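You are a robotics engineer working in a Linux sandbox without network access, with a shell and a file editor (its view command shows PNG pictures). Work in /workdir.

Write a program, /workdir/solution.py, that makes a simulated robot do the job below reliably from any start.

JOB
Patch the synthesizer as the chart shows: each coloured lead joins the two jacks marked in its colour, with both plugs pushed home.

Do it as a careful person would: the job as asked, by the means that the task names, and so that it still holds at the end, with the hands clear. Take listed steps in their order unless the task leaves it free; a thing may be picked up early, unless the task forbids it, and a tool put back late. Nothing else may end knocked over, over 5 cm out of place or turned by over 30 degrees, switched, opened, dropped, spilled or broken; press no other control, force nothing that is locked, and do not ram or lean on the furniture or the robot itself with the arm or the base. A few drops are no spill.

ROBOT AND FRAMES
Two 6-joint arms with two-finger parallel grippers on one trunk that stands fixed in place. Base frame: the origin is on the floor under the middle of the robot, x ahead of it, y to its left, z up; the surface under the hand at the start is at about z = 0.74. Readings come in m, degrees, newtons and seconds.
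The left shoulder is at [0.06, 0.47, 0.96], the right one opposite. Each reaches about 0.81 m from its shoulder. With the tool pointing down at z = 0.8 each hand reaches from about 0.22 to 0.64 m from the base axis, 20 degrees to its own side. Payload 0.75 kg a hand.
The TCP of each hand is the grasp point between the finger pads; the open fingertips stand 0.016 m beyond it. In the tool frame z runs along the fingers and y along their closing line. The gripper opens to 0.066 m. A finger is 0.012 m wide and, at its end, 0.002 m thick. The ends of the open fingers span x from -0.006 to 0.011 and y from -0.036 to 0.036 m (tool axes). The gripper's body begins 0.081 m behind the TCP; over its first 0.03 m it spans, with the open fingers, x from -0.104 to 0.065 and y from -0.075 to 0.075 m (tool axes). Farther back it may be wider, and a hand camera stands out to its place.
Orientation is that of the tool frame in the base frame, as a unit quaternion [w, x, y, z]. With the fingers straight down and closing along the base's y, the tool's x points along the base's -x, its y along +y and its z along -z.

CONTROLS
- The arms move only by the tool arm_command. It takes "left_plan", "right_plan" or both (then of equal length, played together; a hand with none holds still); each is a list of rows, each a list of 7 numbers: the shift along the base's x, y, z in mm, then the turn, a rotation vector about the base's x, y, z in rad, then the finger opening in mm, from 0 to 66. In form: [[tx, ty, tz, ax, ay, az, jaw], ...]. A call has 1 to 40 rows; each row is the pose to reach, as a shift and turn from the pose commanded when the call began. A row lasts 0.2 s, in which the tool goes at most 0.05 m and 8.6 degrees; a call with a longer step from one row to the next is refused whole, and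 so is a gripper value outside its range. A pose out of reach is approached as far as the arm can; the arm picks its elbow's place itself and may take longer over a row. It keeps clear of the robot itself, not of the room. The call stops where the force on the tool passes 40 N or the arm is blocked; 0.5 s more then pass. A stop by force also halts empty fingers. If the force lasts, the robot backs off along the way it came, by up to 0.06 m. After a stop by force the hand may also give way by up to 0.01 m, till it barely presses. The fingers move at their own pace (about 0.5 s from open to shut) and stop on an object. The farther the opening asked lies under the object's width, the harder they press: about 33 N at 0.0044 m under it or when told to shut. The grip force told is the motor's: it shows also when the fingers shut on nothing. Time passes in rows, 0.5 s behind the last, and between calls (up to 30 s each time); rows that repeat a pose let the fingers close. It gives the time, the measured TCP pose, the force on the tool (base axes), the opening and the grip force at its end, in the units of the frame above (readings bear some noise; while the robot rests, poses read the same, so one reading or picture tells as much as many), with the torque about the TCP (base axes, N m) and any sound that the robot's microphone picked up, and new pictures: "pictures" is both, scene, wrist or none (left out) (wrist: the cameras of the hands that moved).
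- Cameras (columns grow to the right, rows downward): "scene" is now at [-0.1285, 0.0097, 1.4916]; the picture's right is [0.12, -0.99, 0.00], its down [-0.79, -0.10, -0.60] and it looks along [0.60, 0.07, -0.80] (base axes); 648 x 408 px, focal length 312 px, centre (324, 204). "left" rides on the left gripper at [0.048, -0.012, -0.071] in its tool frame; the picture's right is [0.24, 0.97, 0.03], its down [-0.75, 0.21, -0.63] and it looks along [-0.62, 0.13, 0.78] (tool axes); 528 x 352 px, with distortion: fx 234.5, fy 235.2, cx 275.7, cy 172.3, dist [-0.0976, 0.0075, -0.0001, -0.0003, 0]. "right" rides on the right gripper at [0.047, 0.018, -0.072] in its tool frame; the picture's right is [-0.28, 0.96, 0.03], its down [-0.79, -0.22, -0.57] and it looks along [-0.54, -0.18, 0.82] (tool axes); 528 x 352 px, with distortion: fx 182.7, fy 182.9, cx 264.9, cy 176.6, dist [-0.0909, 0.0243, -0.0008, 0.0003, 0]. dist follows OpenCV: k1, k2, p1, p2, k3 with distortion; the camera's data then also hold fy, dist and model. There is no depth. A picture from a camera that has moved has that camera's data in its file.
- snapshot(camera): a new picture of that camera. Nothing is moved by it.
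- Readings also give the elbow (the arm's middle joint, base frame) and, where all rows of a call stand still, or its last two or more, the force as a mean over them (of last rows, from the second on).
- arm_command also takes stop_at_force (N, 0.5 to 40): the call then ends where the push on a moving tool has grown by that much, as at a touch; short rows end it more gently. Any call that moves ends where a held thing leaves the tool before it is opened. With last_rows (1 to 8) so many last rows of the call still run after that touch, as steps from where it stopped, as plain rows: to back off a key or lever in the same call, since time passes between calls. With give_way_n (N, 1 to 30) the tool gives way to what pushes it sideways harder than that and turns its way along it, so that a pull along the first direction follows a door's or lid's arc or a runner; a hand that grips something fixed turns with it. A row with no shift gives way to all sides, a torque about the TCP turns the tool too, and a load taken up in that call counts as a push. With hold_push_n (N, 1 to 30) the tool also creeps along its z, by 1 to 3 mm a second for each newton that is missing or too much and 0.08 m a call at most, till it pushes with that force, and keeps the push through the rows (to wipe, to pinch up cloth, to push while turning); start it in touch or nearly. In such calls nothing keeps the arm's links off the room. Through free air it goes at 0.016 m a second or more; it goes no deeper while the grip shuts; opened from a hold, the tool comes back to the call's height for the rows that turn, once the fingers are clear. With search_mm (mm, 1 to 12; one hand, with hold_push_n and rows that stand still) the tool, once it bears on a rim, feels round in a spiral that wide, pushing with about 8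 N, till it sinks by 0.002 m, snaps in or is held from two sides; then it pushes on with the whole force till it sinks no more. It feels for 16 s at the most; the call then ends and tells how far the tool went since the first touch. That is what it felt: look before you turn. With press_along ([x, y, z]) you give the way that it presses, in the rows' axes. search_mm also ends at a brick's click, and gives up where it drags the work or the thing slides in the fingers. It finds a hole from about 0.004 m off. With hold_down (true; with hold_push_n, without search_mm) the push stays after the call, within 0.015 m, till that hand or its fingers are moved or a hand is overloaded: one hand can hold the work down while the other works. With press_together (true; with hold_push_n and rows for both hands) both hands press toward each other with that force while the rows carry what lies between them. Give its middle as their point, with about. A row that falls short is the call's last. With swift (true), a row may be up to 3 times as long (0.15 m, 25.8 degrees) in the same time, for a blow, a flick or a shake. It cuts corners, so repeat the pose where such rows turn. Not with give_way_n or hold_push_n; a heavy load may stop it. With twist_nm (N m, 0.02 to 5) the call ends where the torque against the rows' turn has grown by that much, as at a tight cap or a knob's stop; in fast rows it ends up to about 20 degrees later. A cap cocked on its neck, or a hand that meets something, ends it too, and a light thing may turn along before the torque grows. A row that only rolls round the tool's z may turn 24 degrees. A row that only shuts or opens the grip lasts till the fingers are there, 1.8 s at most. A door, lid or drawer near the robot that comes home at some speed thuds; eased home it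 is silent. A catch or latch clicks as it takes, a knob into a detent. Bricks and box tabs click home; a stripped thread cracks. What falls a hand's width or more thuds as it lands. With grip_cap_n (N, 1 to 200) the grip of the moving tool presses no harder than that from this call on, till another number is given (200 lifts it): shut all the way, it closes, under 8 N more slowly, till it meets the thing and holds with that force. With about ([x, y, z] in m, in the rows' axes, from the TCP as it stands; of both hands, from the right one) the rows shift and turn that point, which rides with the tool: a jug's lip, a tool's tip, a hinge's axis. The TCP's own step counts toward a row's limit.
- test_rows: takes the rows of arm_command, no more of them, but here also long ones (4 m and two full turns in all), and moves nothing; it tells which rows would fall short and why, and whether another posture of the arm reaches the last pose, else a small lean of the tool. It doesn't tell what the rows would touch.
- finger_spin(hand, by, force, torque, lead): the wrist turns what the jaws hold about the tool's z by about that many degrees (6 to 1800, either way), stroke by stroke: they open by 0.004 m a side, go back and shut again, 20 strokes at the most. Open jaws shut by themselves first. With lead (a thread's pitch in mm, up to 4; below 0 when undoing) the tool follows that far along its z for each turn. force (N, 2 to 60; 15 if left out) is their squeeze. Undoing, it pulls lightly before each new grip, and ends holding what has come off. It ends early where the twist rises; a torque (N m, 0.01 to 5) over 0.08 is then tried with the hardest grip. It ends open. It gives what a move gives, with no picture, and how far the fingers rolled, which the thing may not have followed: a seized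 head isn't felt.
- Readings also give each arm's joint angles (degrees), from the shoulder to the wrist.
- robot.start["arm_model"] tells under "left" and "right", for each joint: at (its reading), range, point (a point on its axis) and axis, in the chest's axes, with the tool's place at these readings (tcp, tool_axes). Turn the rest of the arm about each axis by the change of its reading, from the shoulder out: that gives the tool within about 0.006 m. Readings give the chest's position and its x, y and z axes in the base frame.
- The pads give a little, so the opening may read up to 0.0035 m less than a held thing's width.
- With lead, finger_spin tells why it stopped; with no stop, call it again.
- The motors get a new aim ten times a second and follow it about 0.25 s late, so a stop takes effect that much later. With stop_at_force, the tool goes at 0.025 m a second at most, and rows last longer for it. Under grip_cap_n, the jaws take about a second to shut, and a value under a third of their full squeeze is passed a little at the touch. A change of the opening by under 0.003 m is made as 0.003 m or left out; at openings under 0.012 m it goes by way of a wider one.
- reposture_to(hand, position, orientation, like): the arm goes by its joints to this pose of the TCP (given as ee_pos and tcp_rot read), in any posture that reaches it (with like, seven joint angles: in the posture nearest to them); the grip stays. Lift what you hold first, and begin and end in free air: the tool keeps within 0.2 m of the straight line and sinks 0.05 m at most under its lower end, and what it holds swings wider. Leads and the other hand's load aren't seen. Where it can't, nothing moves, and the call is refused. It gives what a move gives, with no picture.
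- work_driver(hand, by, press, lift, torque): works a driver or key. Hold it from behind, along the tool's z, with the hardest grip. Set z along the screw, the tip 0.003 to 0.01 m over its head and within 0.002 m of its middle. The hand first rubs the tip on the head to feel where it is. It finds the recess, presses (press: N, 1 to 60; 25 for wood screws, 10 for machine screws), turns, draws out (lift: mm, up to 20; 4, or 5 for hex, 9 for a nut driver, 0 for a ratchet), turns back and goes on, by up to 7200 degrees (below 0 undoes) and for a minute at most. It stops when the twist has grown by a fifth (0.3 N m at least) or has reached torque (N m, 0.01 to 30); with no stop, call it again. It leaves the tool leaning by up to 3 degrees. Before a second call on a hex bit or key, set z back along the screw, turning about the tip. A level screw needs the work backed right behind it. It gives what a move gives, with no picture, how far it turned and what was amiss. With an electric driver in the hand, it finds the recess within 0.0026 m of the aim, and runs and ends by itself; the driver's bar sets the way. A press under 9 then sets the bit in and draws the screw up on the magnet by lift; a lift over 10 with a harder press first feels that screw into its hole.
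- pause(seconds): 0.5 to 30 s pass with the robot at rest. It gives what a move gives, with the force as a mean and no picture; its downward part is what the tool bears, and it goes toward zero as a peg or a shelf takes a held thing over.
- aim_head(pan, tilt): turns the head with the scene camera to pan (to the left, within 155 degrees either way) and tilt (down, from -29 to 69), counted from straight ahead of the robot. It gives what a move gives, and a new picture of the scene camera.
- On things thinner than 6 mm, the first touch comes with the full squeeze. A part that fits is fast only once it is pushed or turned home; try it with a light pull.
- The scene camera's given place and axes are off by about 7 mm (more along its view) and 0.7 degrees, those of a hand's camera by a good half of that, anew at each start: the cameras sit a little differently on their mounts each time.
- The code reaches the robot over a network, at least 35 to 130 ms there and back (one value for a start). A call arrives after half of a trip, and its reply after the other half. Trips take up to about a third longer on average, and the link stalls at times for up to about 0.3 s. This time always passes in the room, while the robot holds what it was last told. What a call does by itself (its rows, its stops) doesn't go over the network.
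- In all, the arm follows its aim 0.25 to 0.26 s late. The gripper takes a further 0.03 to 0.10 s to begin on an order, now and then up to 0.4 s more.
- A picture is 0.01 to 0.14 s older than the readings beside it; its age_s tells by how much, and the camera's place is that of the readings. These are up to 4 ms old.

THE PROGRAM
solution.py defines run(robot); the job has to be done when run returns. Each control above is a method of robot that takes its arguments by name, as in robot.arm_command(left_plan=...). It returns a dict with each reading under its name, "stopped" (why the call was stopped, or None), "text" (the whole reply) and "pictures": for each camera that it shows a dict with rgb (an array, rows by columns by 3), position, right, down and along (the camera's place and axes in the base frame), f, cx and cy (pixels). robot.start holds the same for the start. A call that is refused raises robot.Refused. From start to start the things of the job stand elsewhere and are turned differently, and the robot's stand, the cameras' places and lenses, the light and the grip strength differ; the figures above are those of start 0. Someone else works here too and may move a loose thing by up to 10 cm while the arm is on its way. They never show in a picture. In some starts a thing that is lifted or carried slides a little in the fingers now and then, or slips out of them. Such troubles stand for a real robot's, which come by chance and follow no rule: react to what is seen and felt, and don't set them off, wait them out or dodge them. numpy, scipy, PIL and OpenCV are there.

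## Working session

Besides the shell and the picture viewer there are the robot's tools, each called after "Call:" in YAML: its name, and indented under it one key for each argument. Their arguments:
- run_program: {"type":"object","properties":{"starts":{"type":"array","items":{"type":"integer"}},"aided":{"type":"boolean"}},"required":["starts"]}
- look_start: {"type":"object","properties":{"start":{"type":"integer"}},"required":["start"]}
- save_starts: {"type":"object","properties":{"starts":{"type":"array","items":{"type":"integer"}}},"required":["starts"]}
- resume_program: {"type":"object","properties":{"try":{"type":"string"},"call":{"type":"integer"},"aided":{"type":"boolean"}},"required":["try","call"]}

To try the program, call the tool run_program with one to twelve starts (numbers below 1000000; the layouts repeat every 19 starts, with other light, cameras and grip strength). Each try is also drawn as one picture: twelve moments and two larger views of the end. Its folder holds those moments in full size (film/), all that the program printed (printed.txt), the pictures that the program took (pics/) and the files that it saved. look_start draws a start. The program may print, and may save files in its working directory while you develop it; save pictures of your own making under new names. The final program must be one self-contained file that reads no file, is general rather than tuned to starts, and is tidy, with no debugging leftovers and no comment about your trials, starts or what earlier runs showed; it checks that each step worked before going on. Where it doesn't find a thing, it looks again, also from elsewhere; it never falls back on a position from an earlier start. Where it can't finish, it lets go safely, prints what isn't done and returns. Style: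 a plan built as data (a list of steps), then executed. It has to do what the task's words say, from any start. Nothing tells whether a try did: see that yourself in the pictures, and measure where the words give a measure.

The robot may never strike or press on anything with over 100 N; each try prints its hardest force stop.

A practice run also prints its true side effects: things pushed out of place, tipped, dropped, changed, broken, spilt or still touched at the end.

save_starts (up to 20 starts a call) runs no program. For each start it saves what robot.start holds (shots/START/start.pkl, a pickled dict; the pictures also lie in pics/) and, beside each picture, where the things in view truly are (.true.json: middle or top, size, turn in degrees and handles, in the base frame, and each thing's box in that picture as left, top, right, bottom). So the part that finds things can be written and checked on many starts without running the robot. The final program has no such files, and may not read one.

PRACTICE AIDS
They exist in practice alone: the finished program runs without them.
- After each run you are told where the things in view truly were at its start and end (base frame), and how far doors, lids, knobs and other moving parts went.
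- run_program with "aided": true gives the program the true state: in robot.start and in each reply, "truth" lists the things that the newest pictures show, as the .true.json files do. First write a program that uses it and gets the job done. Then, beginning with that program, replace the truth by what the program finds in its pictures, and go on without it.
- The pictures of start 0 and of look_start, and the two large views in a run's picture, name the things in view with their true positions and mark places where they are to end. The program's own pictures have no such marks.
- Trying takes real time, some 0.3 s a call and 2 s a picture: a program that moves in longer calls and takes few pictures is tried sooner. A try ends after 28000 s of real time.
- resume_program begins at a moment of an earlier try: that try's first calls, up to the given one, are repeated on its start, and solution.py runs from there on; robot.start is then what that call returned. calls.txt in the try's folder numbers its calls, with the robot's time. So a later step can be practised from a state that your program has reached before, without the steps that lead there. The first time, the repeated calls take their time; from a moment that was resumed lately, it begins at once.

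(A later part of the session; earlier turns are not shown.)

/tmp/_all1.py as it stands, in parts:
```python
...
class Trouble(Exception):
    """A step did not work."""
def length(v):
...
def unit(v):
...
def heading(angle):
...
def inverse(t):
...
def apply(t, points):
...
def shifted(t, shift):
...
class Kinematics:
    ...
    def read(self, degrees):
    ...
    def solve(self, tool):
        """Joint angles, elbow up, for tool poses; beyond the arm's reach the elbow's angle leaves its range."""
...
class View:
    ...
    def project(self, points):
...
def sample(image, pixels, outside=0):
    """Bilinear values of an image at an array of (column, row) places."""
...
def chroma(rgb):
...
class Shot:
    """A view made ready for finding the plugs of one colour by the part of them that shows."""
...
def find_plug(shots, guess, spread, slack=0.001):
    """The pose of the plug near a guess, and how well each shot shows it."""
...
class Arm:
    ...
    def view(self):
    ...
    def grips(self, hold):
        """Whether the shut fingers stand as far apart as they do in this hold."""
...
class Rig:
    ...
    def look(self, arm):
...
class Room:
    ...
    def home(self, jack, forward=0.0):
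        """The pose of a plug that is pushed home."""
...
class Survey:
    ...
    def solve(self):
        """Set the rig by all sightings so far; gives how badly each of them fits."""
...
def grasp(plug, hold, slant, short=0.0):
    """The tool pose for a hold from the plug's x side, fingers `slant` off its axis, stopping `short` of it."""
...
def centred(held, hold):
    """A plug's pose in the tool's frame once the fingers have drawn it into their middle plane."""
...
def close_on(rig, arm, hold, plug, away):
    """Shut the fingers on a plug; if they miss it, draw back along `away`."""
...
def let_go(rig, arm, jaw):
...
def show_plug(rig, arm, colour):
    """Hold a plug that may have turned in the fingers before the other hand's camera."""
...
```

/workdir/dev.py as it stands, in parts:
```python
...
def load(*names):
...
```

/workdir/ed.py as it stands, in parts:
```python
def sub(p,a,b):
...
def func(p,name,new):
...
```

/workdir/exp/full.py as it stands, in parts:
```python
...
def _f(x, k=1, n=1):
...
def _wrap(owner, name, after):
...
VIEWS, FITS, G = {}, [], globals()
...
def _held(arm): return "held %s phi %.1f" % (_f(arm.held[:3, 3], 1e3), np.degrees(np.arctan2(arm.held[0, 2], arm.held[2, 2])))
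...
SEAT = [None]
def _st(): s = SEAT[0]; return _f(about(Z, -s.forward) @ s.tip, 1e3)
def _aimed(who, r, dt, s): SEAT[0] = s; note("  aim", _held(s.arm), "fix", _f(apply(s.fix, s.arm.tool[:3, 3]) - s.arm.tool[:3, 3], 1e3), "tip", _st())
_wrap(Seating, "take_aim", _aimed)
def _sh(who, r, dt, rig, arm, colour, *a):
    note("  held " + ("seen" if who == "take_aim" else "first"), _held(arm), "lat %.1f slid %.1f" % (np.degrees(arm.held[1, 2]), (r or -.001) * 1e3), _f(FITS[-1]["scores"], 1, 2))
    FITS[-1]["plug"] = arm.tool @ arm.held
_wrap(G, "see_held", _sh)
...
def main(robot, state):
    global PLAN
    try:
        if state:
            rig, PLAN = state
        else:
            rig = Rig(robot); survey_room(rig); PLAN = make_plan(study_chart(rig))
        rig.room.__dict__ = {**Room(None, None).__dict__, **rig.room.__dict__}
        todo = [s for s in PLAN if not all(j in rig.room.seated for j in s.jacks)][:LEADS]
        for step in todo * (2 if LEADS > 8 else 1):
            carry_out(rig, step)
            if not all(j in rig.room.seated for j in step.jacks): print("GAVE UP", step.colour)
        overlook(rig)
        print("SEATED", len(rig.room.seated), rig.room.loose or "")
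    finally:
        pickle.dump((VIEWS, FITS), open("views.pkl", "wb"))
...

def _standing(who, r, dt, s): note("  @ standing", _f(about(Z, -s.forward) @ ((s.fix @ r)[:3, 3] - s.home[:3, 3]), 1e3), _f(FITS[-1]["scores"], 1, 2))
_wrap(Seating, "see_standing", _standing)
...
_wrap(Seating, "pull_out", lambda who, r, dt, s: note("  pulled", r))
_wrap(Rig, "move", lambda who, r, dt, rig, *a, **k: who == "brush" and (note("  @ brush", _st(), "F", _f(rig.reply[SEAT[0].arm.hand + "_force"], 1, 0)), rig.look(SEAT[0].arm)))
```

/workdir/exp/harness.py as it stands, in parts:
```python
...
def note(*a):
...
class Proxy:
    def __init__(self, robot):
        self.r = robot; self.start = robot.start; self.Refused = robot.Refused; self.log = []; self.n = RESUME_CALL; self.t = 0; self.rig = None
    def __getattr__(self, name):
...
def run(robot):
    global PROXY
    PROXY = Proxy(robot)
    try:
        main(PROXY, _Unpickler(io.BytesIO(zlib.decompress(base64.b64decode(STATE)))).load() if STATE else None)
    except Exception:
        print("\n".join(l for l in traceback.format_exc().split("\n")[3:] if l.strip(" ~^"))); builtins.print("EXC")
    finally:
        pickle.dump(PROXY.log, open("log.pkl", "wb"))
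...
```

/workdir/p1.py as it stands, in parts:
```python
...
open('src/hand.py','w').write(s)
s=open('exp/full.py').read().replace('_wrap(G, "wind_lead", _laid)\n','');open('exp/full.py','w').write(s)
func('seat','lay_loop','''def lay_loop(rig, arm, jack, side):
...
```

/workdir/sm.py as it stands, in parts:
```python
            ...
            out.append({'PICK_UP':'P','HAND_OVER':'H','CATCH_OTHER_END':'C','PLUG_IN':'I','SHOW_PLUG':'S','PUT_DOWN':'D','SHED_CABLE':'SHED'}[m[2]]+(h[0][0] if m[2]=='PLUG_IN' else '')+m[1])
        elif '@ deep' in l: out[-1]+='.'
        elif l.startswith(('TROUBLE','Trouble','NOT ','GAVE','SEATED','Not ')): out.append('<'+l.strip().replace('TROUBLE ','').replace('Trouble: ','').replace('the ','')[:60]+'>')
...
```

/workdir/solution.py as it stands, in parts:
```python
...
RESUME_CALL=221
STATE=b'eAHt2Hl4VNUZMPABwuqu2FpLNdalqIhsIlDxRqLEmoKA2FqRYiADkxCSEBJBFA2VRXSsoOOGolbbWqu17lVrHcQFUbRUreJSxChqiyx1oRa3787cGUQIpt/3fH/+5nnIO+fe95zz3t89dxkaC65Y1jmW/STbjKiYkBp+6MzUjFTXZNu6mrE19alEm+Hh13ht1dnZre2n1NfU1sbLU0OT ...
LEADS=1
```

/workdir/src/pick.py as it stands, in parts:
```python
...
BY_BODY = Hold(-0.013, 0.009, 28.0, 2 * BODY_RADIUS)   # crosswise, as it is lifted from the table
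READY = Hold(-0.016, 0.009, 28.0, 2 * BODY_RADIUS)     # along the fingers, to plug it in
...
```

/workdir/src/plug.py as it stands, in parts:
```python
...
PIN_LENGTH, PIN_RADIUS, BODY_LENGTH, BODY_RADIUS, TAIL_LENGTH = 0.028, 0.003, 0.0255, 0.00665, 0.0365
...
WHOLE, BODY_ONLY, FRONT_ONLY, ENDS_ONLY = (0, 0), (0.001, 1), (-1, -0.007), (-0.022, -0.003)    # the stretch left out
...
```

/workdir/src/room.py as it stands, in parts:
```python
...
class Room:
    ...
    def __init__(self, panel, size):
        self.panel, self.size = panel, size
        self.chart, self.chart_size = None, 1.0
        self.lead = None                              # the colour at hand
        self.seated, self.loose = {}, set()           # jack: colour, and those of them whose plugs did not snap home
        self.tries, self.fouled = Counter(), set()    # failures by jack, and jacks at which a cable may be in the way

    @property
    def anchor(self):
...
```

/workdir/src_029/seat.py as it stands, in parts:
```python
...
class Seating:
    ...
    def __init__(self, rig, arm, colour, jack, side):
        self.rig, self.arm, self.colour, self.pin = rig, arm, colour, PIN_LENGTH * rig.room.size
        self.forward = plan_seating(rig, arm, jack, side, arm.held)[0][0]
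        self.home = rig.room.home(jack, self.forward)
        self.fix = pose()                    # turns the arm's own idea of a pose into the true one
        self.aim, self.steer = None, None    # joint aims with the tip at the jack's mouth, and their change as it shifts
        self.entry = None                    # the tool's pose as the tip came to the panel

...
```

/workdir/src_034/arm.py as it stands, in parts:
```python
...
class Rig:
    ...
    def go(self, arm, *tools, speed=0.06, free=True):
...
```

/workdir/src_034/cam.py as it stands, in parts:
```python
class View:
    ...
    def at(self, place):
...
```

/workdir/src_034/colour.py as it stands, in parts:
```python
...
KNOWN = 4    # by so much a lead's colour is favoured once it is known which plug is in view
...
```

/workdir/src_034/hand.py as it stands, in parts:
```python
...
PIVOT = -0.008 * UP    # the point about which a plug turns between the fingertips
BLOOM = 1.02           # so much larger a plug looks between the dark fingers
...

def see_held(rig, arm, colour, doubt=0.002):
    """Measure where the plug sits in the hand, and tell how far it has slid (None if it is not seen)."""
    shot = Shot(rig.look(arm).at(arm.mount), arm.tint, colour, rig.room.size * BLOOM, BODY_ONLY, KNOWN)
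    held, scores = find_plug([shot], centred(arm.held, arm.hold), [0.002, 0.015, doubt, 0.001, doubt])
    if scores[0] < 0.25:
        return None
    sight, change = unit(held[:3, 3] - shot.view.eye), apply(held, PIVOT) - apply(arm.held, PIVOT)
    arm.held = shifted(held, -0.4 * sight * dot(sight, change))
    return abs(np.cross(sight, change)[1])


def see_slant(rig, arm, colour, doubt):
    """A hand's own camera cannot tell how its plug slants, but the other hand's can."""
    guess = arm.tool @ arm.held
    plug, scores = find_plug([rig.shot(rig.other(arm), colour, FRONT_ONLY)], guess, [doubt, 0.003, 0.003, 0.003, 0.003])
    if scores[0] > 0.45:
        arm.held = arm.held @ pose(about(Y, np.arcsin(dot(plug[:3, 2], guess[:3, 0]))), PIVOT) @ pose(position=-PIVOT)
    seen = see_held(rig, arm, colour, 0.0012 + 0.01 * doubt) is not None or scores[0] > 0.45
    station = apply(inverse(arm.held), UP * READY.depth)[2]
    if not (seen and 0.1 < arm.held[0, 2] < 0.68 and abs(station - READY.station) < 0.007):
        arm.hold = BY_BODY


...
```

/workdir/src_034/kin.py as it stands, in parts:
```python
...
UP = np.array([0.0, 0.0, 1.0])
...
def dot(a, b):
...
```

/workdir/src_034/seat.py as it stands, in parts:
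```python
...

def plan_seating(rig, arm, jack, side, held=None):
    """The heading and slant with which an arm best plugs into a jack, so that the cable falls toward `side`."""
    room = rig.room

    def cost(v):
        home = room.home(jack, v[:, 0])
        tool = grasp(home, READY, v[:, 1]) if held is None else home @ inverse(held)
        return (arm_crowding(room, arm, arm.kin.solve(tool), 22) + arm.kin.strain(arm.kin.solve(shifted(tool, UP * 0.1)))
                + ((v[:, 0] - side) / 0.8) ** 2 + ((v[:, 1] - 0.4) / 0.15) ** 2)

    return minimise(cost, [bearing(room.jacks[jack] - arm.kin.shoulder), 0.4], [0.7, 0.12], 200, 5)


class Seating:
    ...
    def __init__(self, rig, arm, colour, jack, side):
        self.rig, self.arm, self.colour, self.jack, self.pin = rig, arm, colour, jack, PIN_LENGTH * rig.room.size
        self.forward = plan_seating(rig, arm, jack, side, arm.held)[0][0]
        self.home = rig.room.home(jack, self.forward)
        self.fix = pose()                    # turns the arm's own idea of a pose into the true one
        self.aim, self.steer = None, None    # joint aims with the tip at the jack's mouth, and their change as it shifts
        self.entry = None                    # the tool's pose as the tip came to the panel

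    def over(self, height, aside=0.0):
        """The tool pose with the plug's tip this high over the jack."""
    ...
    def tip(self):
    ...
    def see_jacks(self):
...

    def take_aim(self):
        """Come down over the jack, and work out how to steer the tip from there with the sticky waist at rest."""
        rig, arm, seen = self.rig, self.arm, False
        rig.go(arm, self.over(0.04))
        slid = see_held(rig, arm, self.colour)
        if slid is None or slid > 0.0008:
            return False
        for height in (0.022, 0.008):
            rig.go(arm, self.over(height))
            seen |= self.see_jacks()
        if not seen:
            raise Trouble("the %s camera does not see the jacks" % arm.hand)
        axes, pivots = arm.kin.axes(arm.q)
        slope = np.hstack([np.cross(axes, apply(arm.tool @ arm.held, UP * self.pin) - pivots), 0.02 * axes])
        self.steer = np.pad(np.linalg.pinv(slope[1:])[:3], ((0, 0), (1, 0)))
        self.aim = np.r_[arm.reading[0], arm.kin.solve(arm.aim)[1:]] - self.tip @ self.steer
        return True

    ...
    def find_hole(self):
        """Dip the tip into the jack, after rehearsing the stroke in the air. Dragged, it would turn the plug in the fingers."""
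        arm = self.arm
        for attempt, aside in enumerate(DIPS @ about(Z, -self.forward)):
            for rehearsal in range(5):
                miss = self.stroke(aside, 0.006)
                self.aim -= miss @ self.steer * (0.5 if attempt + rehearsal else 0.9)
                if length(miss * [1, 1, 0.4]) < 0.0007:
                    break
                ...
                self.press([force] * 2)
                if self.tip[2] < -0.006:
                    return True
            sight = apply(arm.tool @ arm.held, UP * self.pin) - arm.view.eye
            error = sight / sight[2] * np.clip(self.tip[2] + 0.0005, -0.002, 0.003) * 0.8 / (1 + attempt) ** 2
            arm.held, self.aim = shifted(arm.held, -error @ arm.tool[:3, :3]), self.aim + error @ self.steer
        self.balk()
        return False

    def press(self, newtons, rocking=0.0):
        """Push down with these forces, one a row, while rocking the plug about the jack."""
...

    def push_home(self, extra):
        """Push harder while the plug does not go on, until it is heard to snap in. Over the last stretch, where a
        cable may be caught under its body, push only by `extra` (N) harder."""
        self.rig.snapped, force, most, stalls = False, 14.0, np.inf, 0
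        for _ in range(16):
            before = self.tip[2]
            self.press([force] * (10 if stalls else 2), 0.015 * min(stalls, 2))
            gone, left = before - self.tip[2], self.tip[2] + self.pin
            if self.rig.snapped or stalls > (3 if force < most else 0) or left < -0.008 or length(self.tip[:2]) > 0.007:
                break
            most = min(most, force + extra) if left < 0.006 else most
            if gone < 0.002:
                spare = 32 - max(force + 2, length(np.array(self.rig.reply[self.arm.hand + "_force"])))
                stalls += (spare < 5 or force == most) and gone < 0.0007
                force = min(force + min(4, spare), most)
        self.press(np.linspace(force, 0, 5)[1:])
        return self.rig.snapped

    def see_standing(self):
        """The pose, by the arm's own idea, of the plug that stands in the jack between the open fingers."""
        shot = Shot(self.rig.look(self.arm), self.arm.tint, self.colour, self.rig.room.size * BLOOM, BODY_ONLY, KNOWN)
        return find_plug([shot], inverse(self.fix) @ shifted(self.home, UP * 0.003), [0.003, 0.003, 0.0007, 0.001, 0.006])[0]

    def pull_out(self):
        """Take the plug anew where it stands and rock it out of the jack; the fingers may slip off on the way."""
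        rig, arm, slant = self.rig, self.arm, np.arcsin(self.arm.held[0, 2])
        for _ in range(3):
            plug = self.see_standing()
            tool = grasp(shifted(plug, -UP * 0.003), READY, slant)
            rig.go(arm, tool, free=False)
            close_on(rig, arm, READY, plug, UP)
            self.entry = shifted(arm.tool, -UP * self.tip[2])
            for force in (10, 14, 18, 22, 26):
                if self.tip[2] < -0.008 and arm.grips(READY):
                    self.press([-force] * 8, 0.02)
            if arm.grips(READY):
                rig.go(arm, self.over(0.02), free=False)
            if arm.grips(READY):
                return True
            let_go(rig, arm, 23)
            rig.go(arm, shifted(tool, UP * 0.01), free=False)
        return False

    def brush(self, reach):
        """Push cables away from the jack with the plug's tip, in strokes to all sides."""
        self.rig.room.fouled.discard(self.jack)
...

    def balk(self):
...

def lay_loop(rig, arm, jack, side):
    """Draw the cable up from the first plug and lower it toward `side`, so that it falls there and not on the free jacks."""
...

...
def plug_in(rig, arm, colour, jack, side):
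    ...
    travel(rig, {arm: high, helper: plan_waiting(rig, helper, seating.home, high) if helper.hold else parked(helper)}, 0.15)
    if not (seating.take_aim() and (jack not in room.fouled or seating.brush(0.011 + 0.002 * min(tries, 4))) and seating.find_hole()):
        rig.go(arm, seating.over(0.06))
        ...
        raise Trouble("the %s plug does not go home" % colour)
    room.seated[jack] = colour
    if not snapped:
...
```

View /workdir/v/a.png

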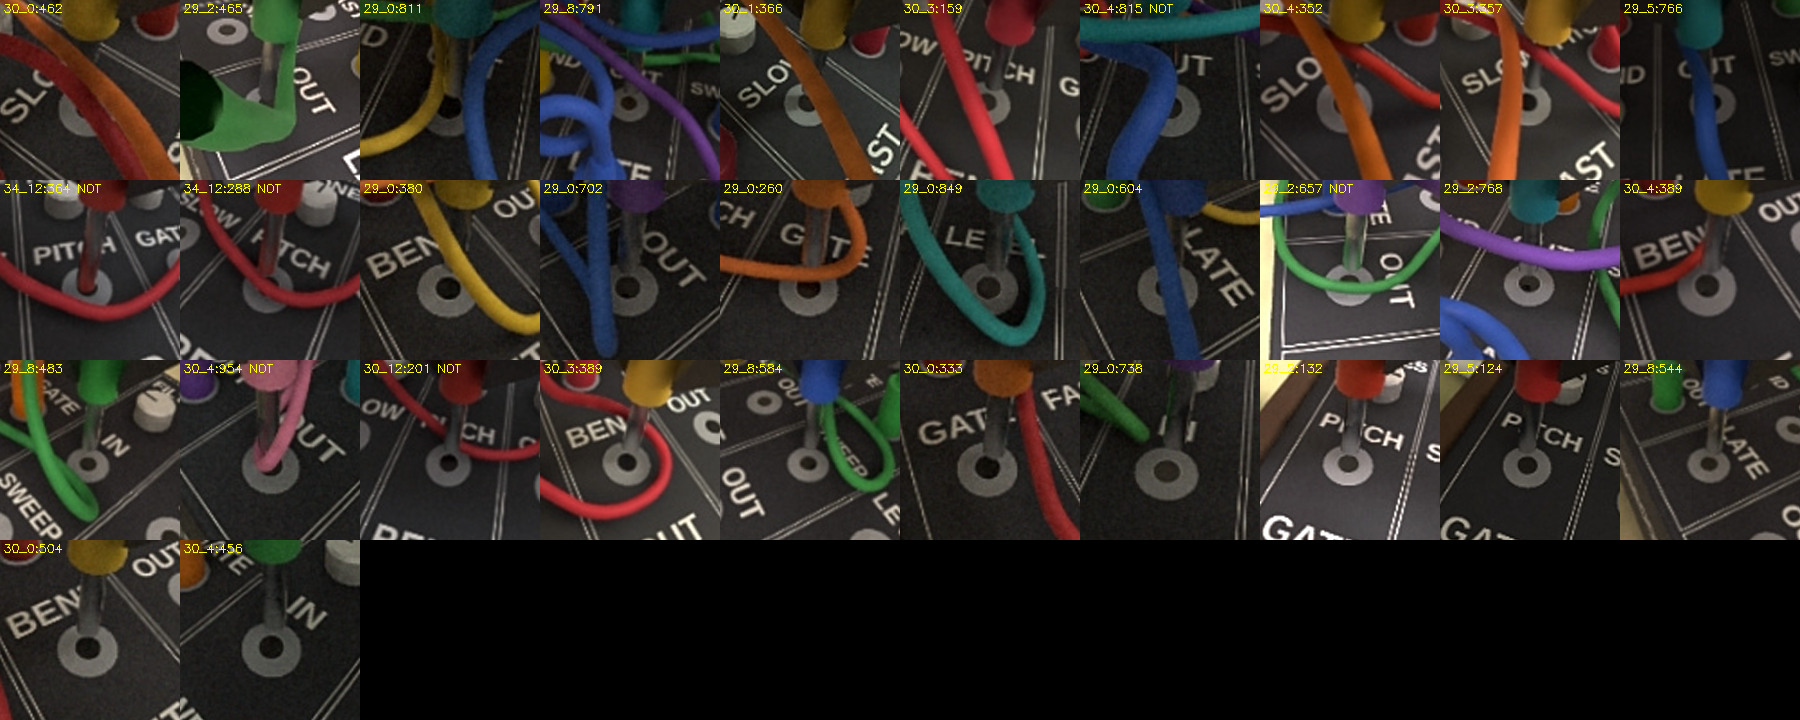

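```bash
cd /workdir && python - <<'E'
from ed import *
func('hand','see_held','''
def see_held(rig, arm, colour, doubt=0.002):
    """Where a hand sees its own plug in the fingers, which is unsure by `doubt` along the plug, and how far it has slid."""
    shot = Shot(rig.look(arm).at(arm.mount), arm.tint, colour, rig.room.size * BLOOM, BODY_ONLY, KNOWN)
    held, scores = find_plug([shot], centred(arm.held, arm.hold), [0.002, 0.015, 0.002, 0.001, doubt])
    if scores[0] < 0.25:
        return arm.held, np.inf
    sight, change = unit(held[:3, 3] - shot.view.eye), apply(held, PIVOT) - apply(arm.held, PIVOT)
    weights = held[:3, :3] * [1, 1, 0.002 / doubt]
    back = dot(sight @ weights, change @ weights) / (1.5 + length(sight @ weights) ** 2)
    return shifted(held, -sight * back), abs(np.cross(sight, change)[1])
''')
sub('hand','''    seen = see_held(rig, arm, colour, 0.0012 + 0.01 * doubt) is not None or scores[0] > 0.45
    station = apply(inverse(arm.held), UP * READY.depth)[2]
    if not (seen and 0.1''','''    arm.held, slid = see_held(rig, arm, colour, 0.025 * doubt)
    station = apply(inverse(arm.held), UP * READY.depth)[2]
    if not ((slid < 1 or scores[0] > 0.45) and 0.1''')
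sub('room','''        self.lead = None                              # the colour at hand
        self.seated, self.loose = {}, set()           # jack: colour, and those of them whose plugs did not snap home
        self.tries, self.fouled = Counter(), set()    # failures by jack, and jacks at which a cable may be in the way
''','''        self.lead = None          # the colour at hand
        self.seated = {}          # jack: colour
        self.loose = set()        # jacks whose plugs did not snap home
        self.tries = Counter()    # jack: failed tries
''')
sub('seat','''        self.rig, self.arm, self.colour, self.jack, self.pin = rig, arm, colour, jack, PIN_LENGTH * rig.room.size
''','''        self.rig, self.arm, self.colour, self.pin = rig, arm, colour, PIN_LENGTH * rig.room.size
''')
func('seat','take_aim','''
    def cable_near(self):
        """Whether the newest picture shows a coloured cable over the jack's ring."""
        ring = apply(inverse(self.fix), self.home[:3, 3] + UP * 0.002 + heading(np.arange(40) * np.pi / 20) * 0.0075)
        rgb = sample(cv2.blur(self.arm.view.rgb, (3, 3)), self.arm.view.project(ring)) * self.arm.tint.gain
        return np.mean((length(chroma(rgb)) > 0.25) & (rgb.max(axis=1) > 35)) > 0.06

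    def firm(self):
        return see_held(self.rig, self.arm, self.colour)[1] < 0.001

    def brush(self, reach, height):
        """Push cables away from the jack with the plug's tip, in strokes to all sides."""
        for way in heading(self.forward + np.arange(5) * 0.8 * np.pi):
            self.rig.go(self.arm, self.over(0.012), self.over(height), speed=0.04)
            self.rig.go(self.arm, self.over(height, way * reach), speed=0.025, free=False)
            self.rig.go(self.arm, self.over(0.012, way * reach))
        self.rig.go(self.arm, self.over(0.014), self.over(0.007), speed=0.04)

    def take_aim(self, tries):
        """Come down over the jack and clear it. Work out how to steer the tip from there with the sticky waist at rest."""
        rig, arm, seen = self.rig, self.arm, False
        rig.go(arm, self.over(0.04))
        held, slid = see_held(rig, arm, self.colour)
        if slid > 0.0008:
            return False
        arm.held = held
        for height in (0.022, 0.008):
            rig.go(arm, self.over(height))
            seen |= self.see_jacks()
        if not seen:
            raise Trouble("the %s camera does not see the jacks" % arm.hand)
        for reach, anyway in ((0.014, False), (0.023, tries)):
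            if anyway or self.cable_near():
                self.brush(reach, 0.0015 + 0.0005 * (tries % 3))
                if not self.firm():
                    return False
        axes, pivots = arm.kin.axes(arm.q)
        slope = np.hstack([np.cross(axes, apply(arm.tool @ arm.held, UP * self.pin) - pivots), 0.02 * axes])
        self.steer = np.pad(np.linalg.pinv(slope[1:])[:3], ((0, 0), (1, 0)))
        self.aim = np.r_[arm.reading[0], arm.kin.solve(arm.aim)[1:]] - self.tip @ self.steer
        return True
''')
s=open('src/seat.py').read()
i=s.index('    def brush(self, reach):');j=s.index('def lay_loop')
s=s[:i].rstrip('\n')+'\n\n\n'+s[j:]
open('src/seat.py','w').write(s)
sub('seat','''        arm = self.arm
        for attempt, aside''','''        arm, self.rig.snapped = self.arm, False
        for attempt, aside''')
sub('seat','''                if self.tip[2] < -0.006:
                    return True
''','''                if self.tip[2] < -0.006:
                    self.press([FIRST_PUSH] * 2)
                    return self.tip[2] < -0.0105
            if not self.firm():
                break
''')
sub('seat','''        self.balk()
        return False''','''        return False''')
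sub('seat','''

def plan_seating''','''FIRST_PUSH = 14.0    # N


def plan_seating''')
func('seat','push_home','''
    def push_home(self, extra):
        """Push harder while the plug does not go on, until it is heard to snap in. Over the last stretch, where a
        cable may be caught under its body, push only by `extra` (N) harder."""
        force, most, stalls, gone = FIRST_PUSH, np.inf, 0, np.inf
        for _ in range(16):
            left = self.tip[2] + self.pin
            if self.rig.snapped or stalls > (3 if force < most else 0) or left < -0.008 or length(self.tip[:2]) > 0.007:
                break
            most = min(most, force + extra) if left < 0.006 else most
            if gone < 0.002:
                spare = 32 - max(force + 2, length(np.array(self.rig.reply[self.arm.hand + "_force"])))
                stalls += (spare < 5 or force == most) and gone < 0.0007
                force = min(force + min(4, spare), most)
            self.press([force] * (10 if stalls else 2), 0.015 * min(stalls, 2))
            gone = left - self.tip[2] - self.pin
        self.press(np.linspace(force, 0, 5)[1:])
        return self.rig.snapped
''')
func('seat','see_standing','''
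    def see_standing(self):
        """The pose, by the arm's own idea, of the plug that stands in the jack between the fingers, or None."""
        shot = Shot(self.rig.look(self.arm), self.arm.tint, self.colour, self.rig.room.size * BLOOM, BODY_ONLY, KNOWN)
        plug, scores = find_plug([shot], inverse(self.fix) @ shifted(self.home, UP * 0.003), [0.003, 0.003, 0.0007, 0.001, 0.006])
        return plug if scores[0] > 0.25 else None
''')
func('seat','pull_out','''
    def pull_out(self):
        """Take the plug anew where it stands and rock it out of the jack; the fingers may slip off on the way."""
        rig, arm, slant = self.rig, self.arm, np.arcsin(self.arm.held[0, 2])
        for _ in range(3):
            plug = self.see_standing()
            if plug is not None:
                let_go(rig, arm, 23)
                rig.go(arm, grasp(shifted(plug, -UP * 0.001), READY, slant), free=False)
                close_on(rig, arm, READY, plug, UP)
            tool, self.entry = arm.tool, shifted(arm.tool, -UP * self.tip[2])
            for force in np.arange(10, 29, 3):
                if self.tip[2] < -0.012 and arm.grips(READY):
                    self.press([-force] * 8, 0.02)
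            if arm.grips(READY):
                rig.go(arm, self.over(0.02), free=False)
            if arm.grips(READY):
                return True
            let_go(rig, arm, 23)
            rig.go(arm, shifted(tool, UP * 0.01), free=False)
        return False
''')
s=open('src/seat.py').read()
i=s.index('    if not (seating.take_aim()');j=s.index('    room.seated[jack] = colour')
s=s[:i]+'''    entered = seating.take_aim(tries) and seating.find_hole()
    snapped = entered and seating.push_home(4 + tries ** 2)
    if not entered or (not snapped and tries < 6 and seating.pull_out()):
        room.tries[jack] += 1
        rig.go(arm, seating.over(0.06))
        show_plug(rig, arm, colour)
        if tries % 3 == 1:
            arm.hold = BY_BODY    # which has it gripped afresh
        raise Trouble("the %s plug does not %s" % (colour, "go home" if entered else "find its jack"))
    let_go(rig, arm, 23)
'''+s[j:]
open('src/seat.py','w').write(s)
s=open('exp/full.py').read()
s=s.replace('def _aimed(who, r, dt, s): SEAT[0] = s; note(','_wrap(Seating, "__init__", lambda who, r, dt, s, *a: SEAT.__setitem__(0, s))\ndef _aimed(who, r, dt, s, *a): note(')
i=s.index('_wrap(Rig, "move", lambda who, r, dt, rig, *a, **k: who == "brush"')
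s=s[:i]+'''_wrap(Seating, "brush", lambda who, r, dt, s, *a: note("  @ brushed", _f(a, 1e3)))
'''
s=s.replace('''    note("  held " + ("seen" if who == "take_aim" else "first"), _held(arm), "lat %.1f slid %.1f" % (np.degrees(arm.held[1, 2]), (r or -.001) * 1e3), _f(FITS[-1]["scores"], 1, 2))
    FITS[-1]["plug"] = arm.tool @ arm.held''','''    note("  held " + who, _f(r[0][:3, 3], 1e3), "lat %.1f slid %.1f" % (np.degrees(r[0][1, 2]), r[1] * 1e3), _f(FITS[-1]["scores"], 1, 2))
    FITS[-1]["plug"] = arm.tool @ r[0]''')
s=s.replace('def _standing(who, r, dt, s): note("  @ standing", _f(','def _standing(who, r, dt, s): note("  @ standing", r is not None and _f(')
open('exp/full.py','w').write(s)
s=open('sm.py').read().replace("        elif '@ deep' in l","        elif '@ brushed' in l: out[-1]+='b'\n        elif '@ deep' in l")
open('sm.py','w').write(s)
E
LEADS=1 python build.py full 034_start12 432; ls runs/034_start12/ | head -20; head -3 runs/034_start12/calls.txt; tail -2 runs/034_start12/calls.txt
```

```text
calls.txt
film
film.png
log.pkl
out.txt
pics
printed.txt
solution.py
state_232.bin
state_242.bin
state_318.bin
state_432.bin
state_459.bin
state_477.bin
state_500.bin
views.pkl
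1 0.8 s reposture_to
2 1.6 s reposture_to
3 4.6 s arm_command
529 802.3 s arm_command
530 802.4 s snapshot
```

```bash
cd /workdir && python - <<'E'
s=open('exp/harness.py').read()
s=s.replace("self.n = RESUME_CALL;","self.n = RESUME_CALL * (robot.start['time'] > 0);").replace(".load() if STATE else None",".load() if STATE and PROXY.n else None")
open('exp/harness.py','w').write(s)
s=open('exp/full.py').read()
s=s.replace("[:LEADS]\n        for step in todo * (2 if LEADS > 8 else 1):","[:LEADS if state else 9]\n        for step in todo * (1 if state else 2):")
open('exp/full.py','w').write(s)
E
LEADS=1 python build.py full 034_start12 432; python -m pyflakes solution.py 2>&1 | head
```

```text
python3.13: No module named pyflakes
```

Call:
resume_program:
  try: "034_start12"
  call: 432

```text
start 12: the program ran to its end; ended at 729 s after 97 calls; force stops 0; side effects: none; picture: runs/035_start12/film.png
truly, at the start (base frame, m): red patch lead middle [0.352, -0.424, 0.753]; red plug middle [0.307, -0.311, 0.756], turned 12.0 degrees; red plug middle [0.359, -0.316, 0.756], turned -2.0 degrees; orange patch lead middle [0.464, 0.326, 0.751]; orange plug middle [0.418, 0.219, 0.756], turned -4.0 degrees; orange plug middle [0.451, 0.215, 0.756], turned -14.0 degrees; yellow patch lead middle [0.395, 0.372, 0.751]; yellow plug middle [0.351, 0.267, 0.756], turned 0.0 degrees; yellow plug middle [0.386, 0.258, 0.756], turned -2.0 degrees; green patch lead middle [0.623, 0.292, 0.751]; green plug middle [0.587, 0.189, 0.756], turned 164.0 degrees; green plug middle [0.601, 0.18, 0.756], turned 150.0 degrees; teal patch lead middle [0.626, 0.327, 0.753]; teal plug middle [0.631, 0.198, 0.756], turned 3.0 degrees; teal plug middle [0.666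, 0.241, 0.756], turned 1.0 degrees; blue patch lead middle [0.388, -0.413, 0.751]
truly, at the end (base frame, m): red patch lead middle [0.488, 0.04, 0.84]; red plug middle [0.494, 0.109, 0.815], turned 62.0 degrees; red plug middle [0.474, 0.024, 0.815], turned -164.0 degrees; orange patch lead middle [0.464, 0.326, 0.751]; orange plug middle [0.418, 0.219, 0.756], turned -4.0 degrees; orange plug middle [0.451, 0.215, 0.756], turned -14.0 degrees; yellow patch lead middle [0.395, 0.372, 0.751]; yellow plug middle [0.351, 0.267, 0.756], turned 0.0 degrees; yellow plug middle [0.386, 0.258, 0.756], turned -2.0 degrees; green patch lead middle [0.623, 0.292, 0.751]; green plug middle [0.587, 0.189, 0.756], turned 164.0 degrees; green plug middle [0.601, 0.18, 0.756], turned 150.0 degrees; teal patch lead middle [0.626, 0.327, 0.753]; teal plug middle [0.631, 0.198, 0.756], turned 3.0 degrees; teal plug middle [0.666, 0.241, 0.756], turned 1.0 degrees; blue patch lead middle [0.404, -0.401, 0.751]
```

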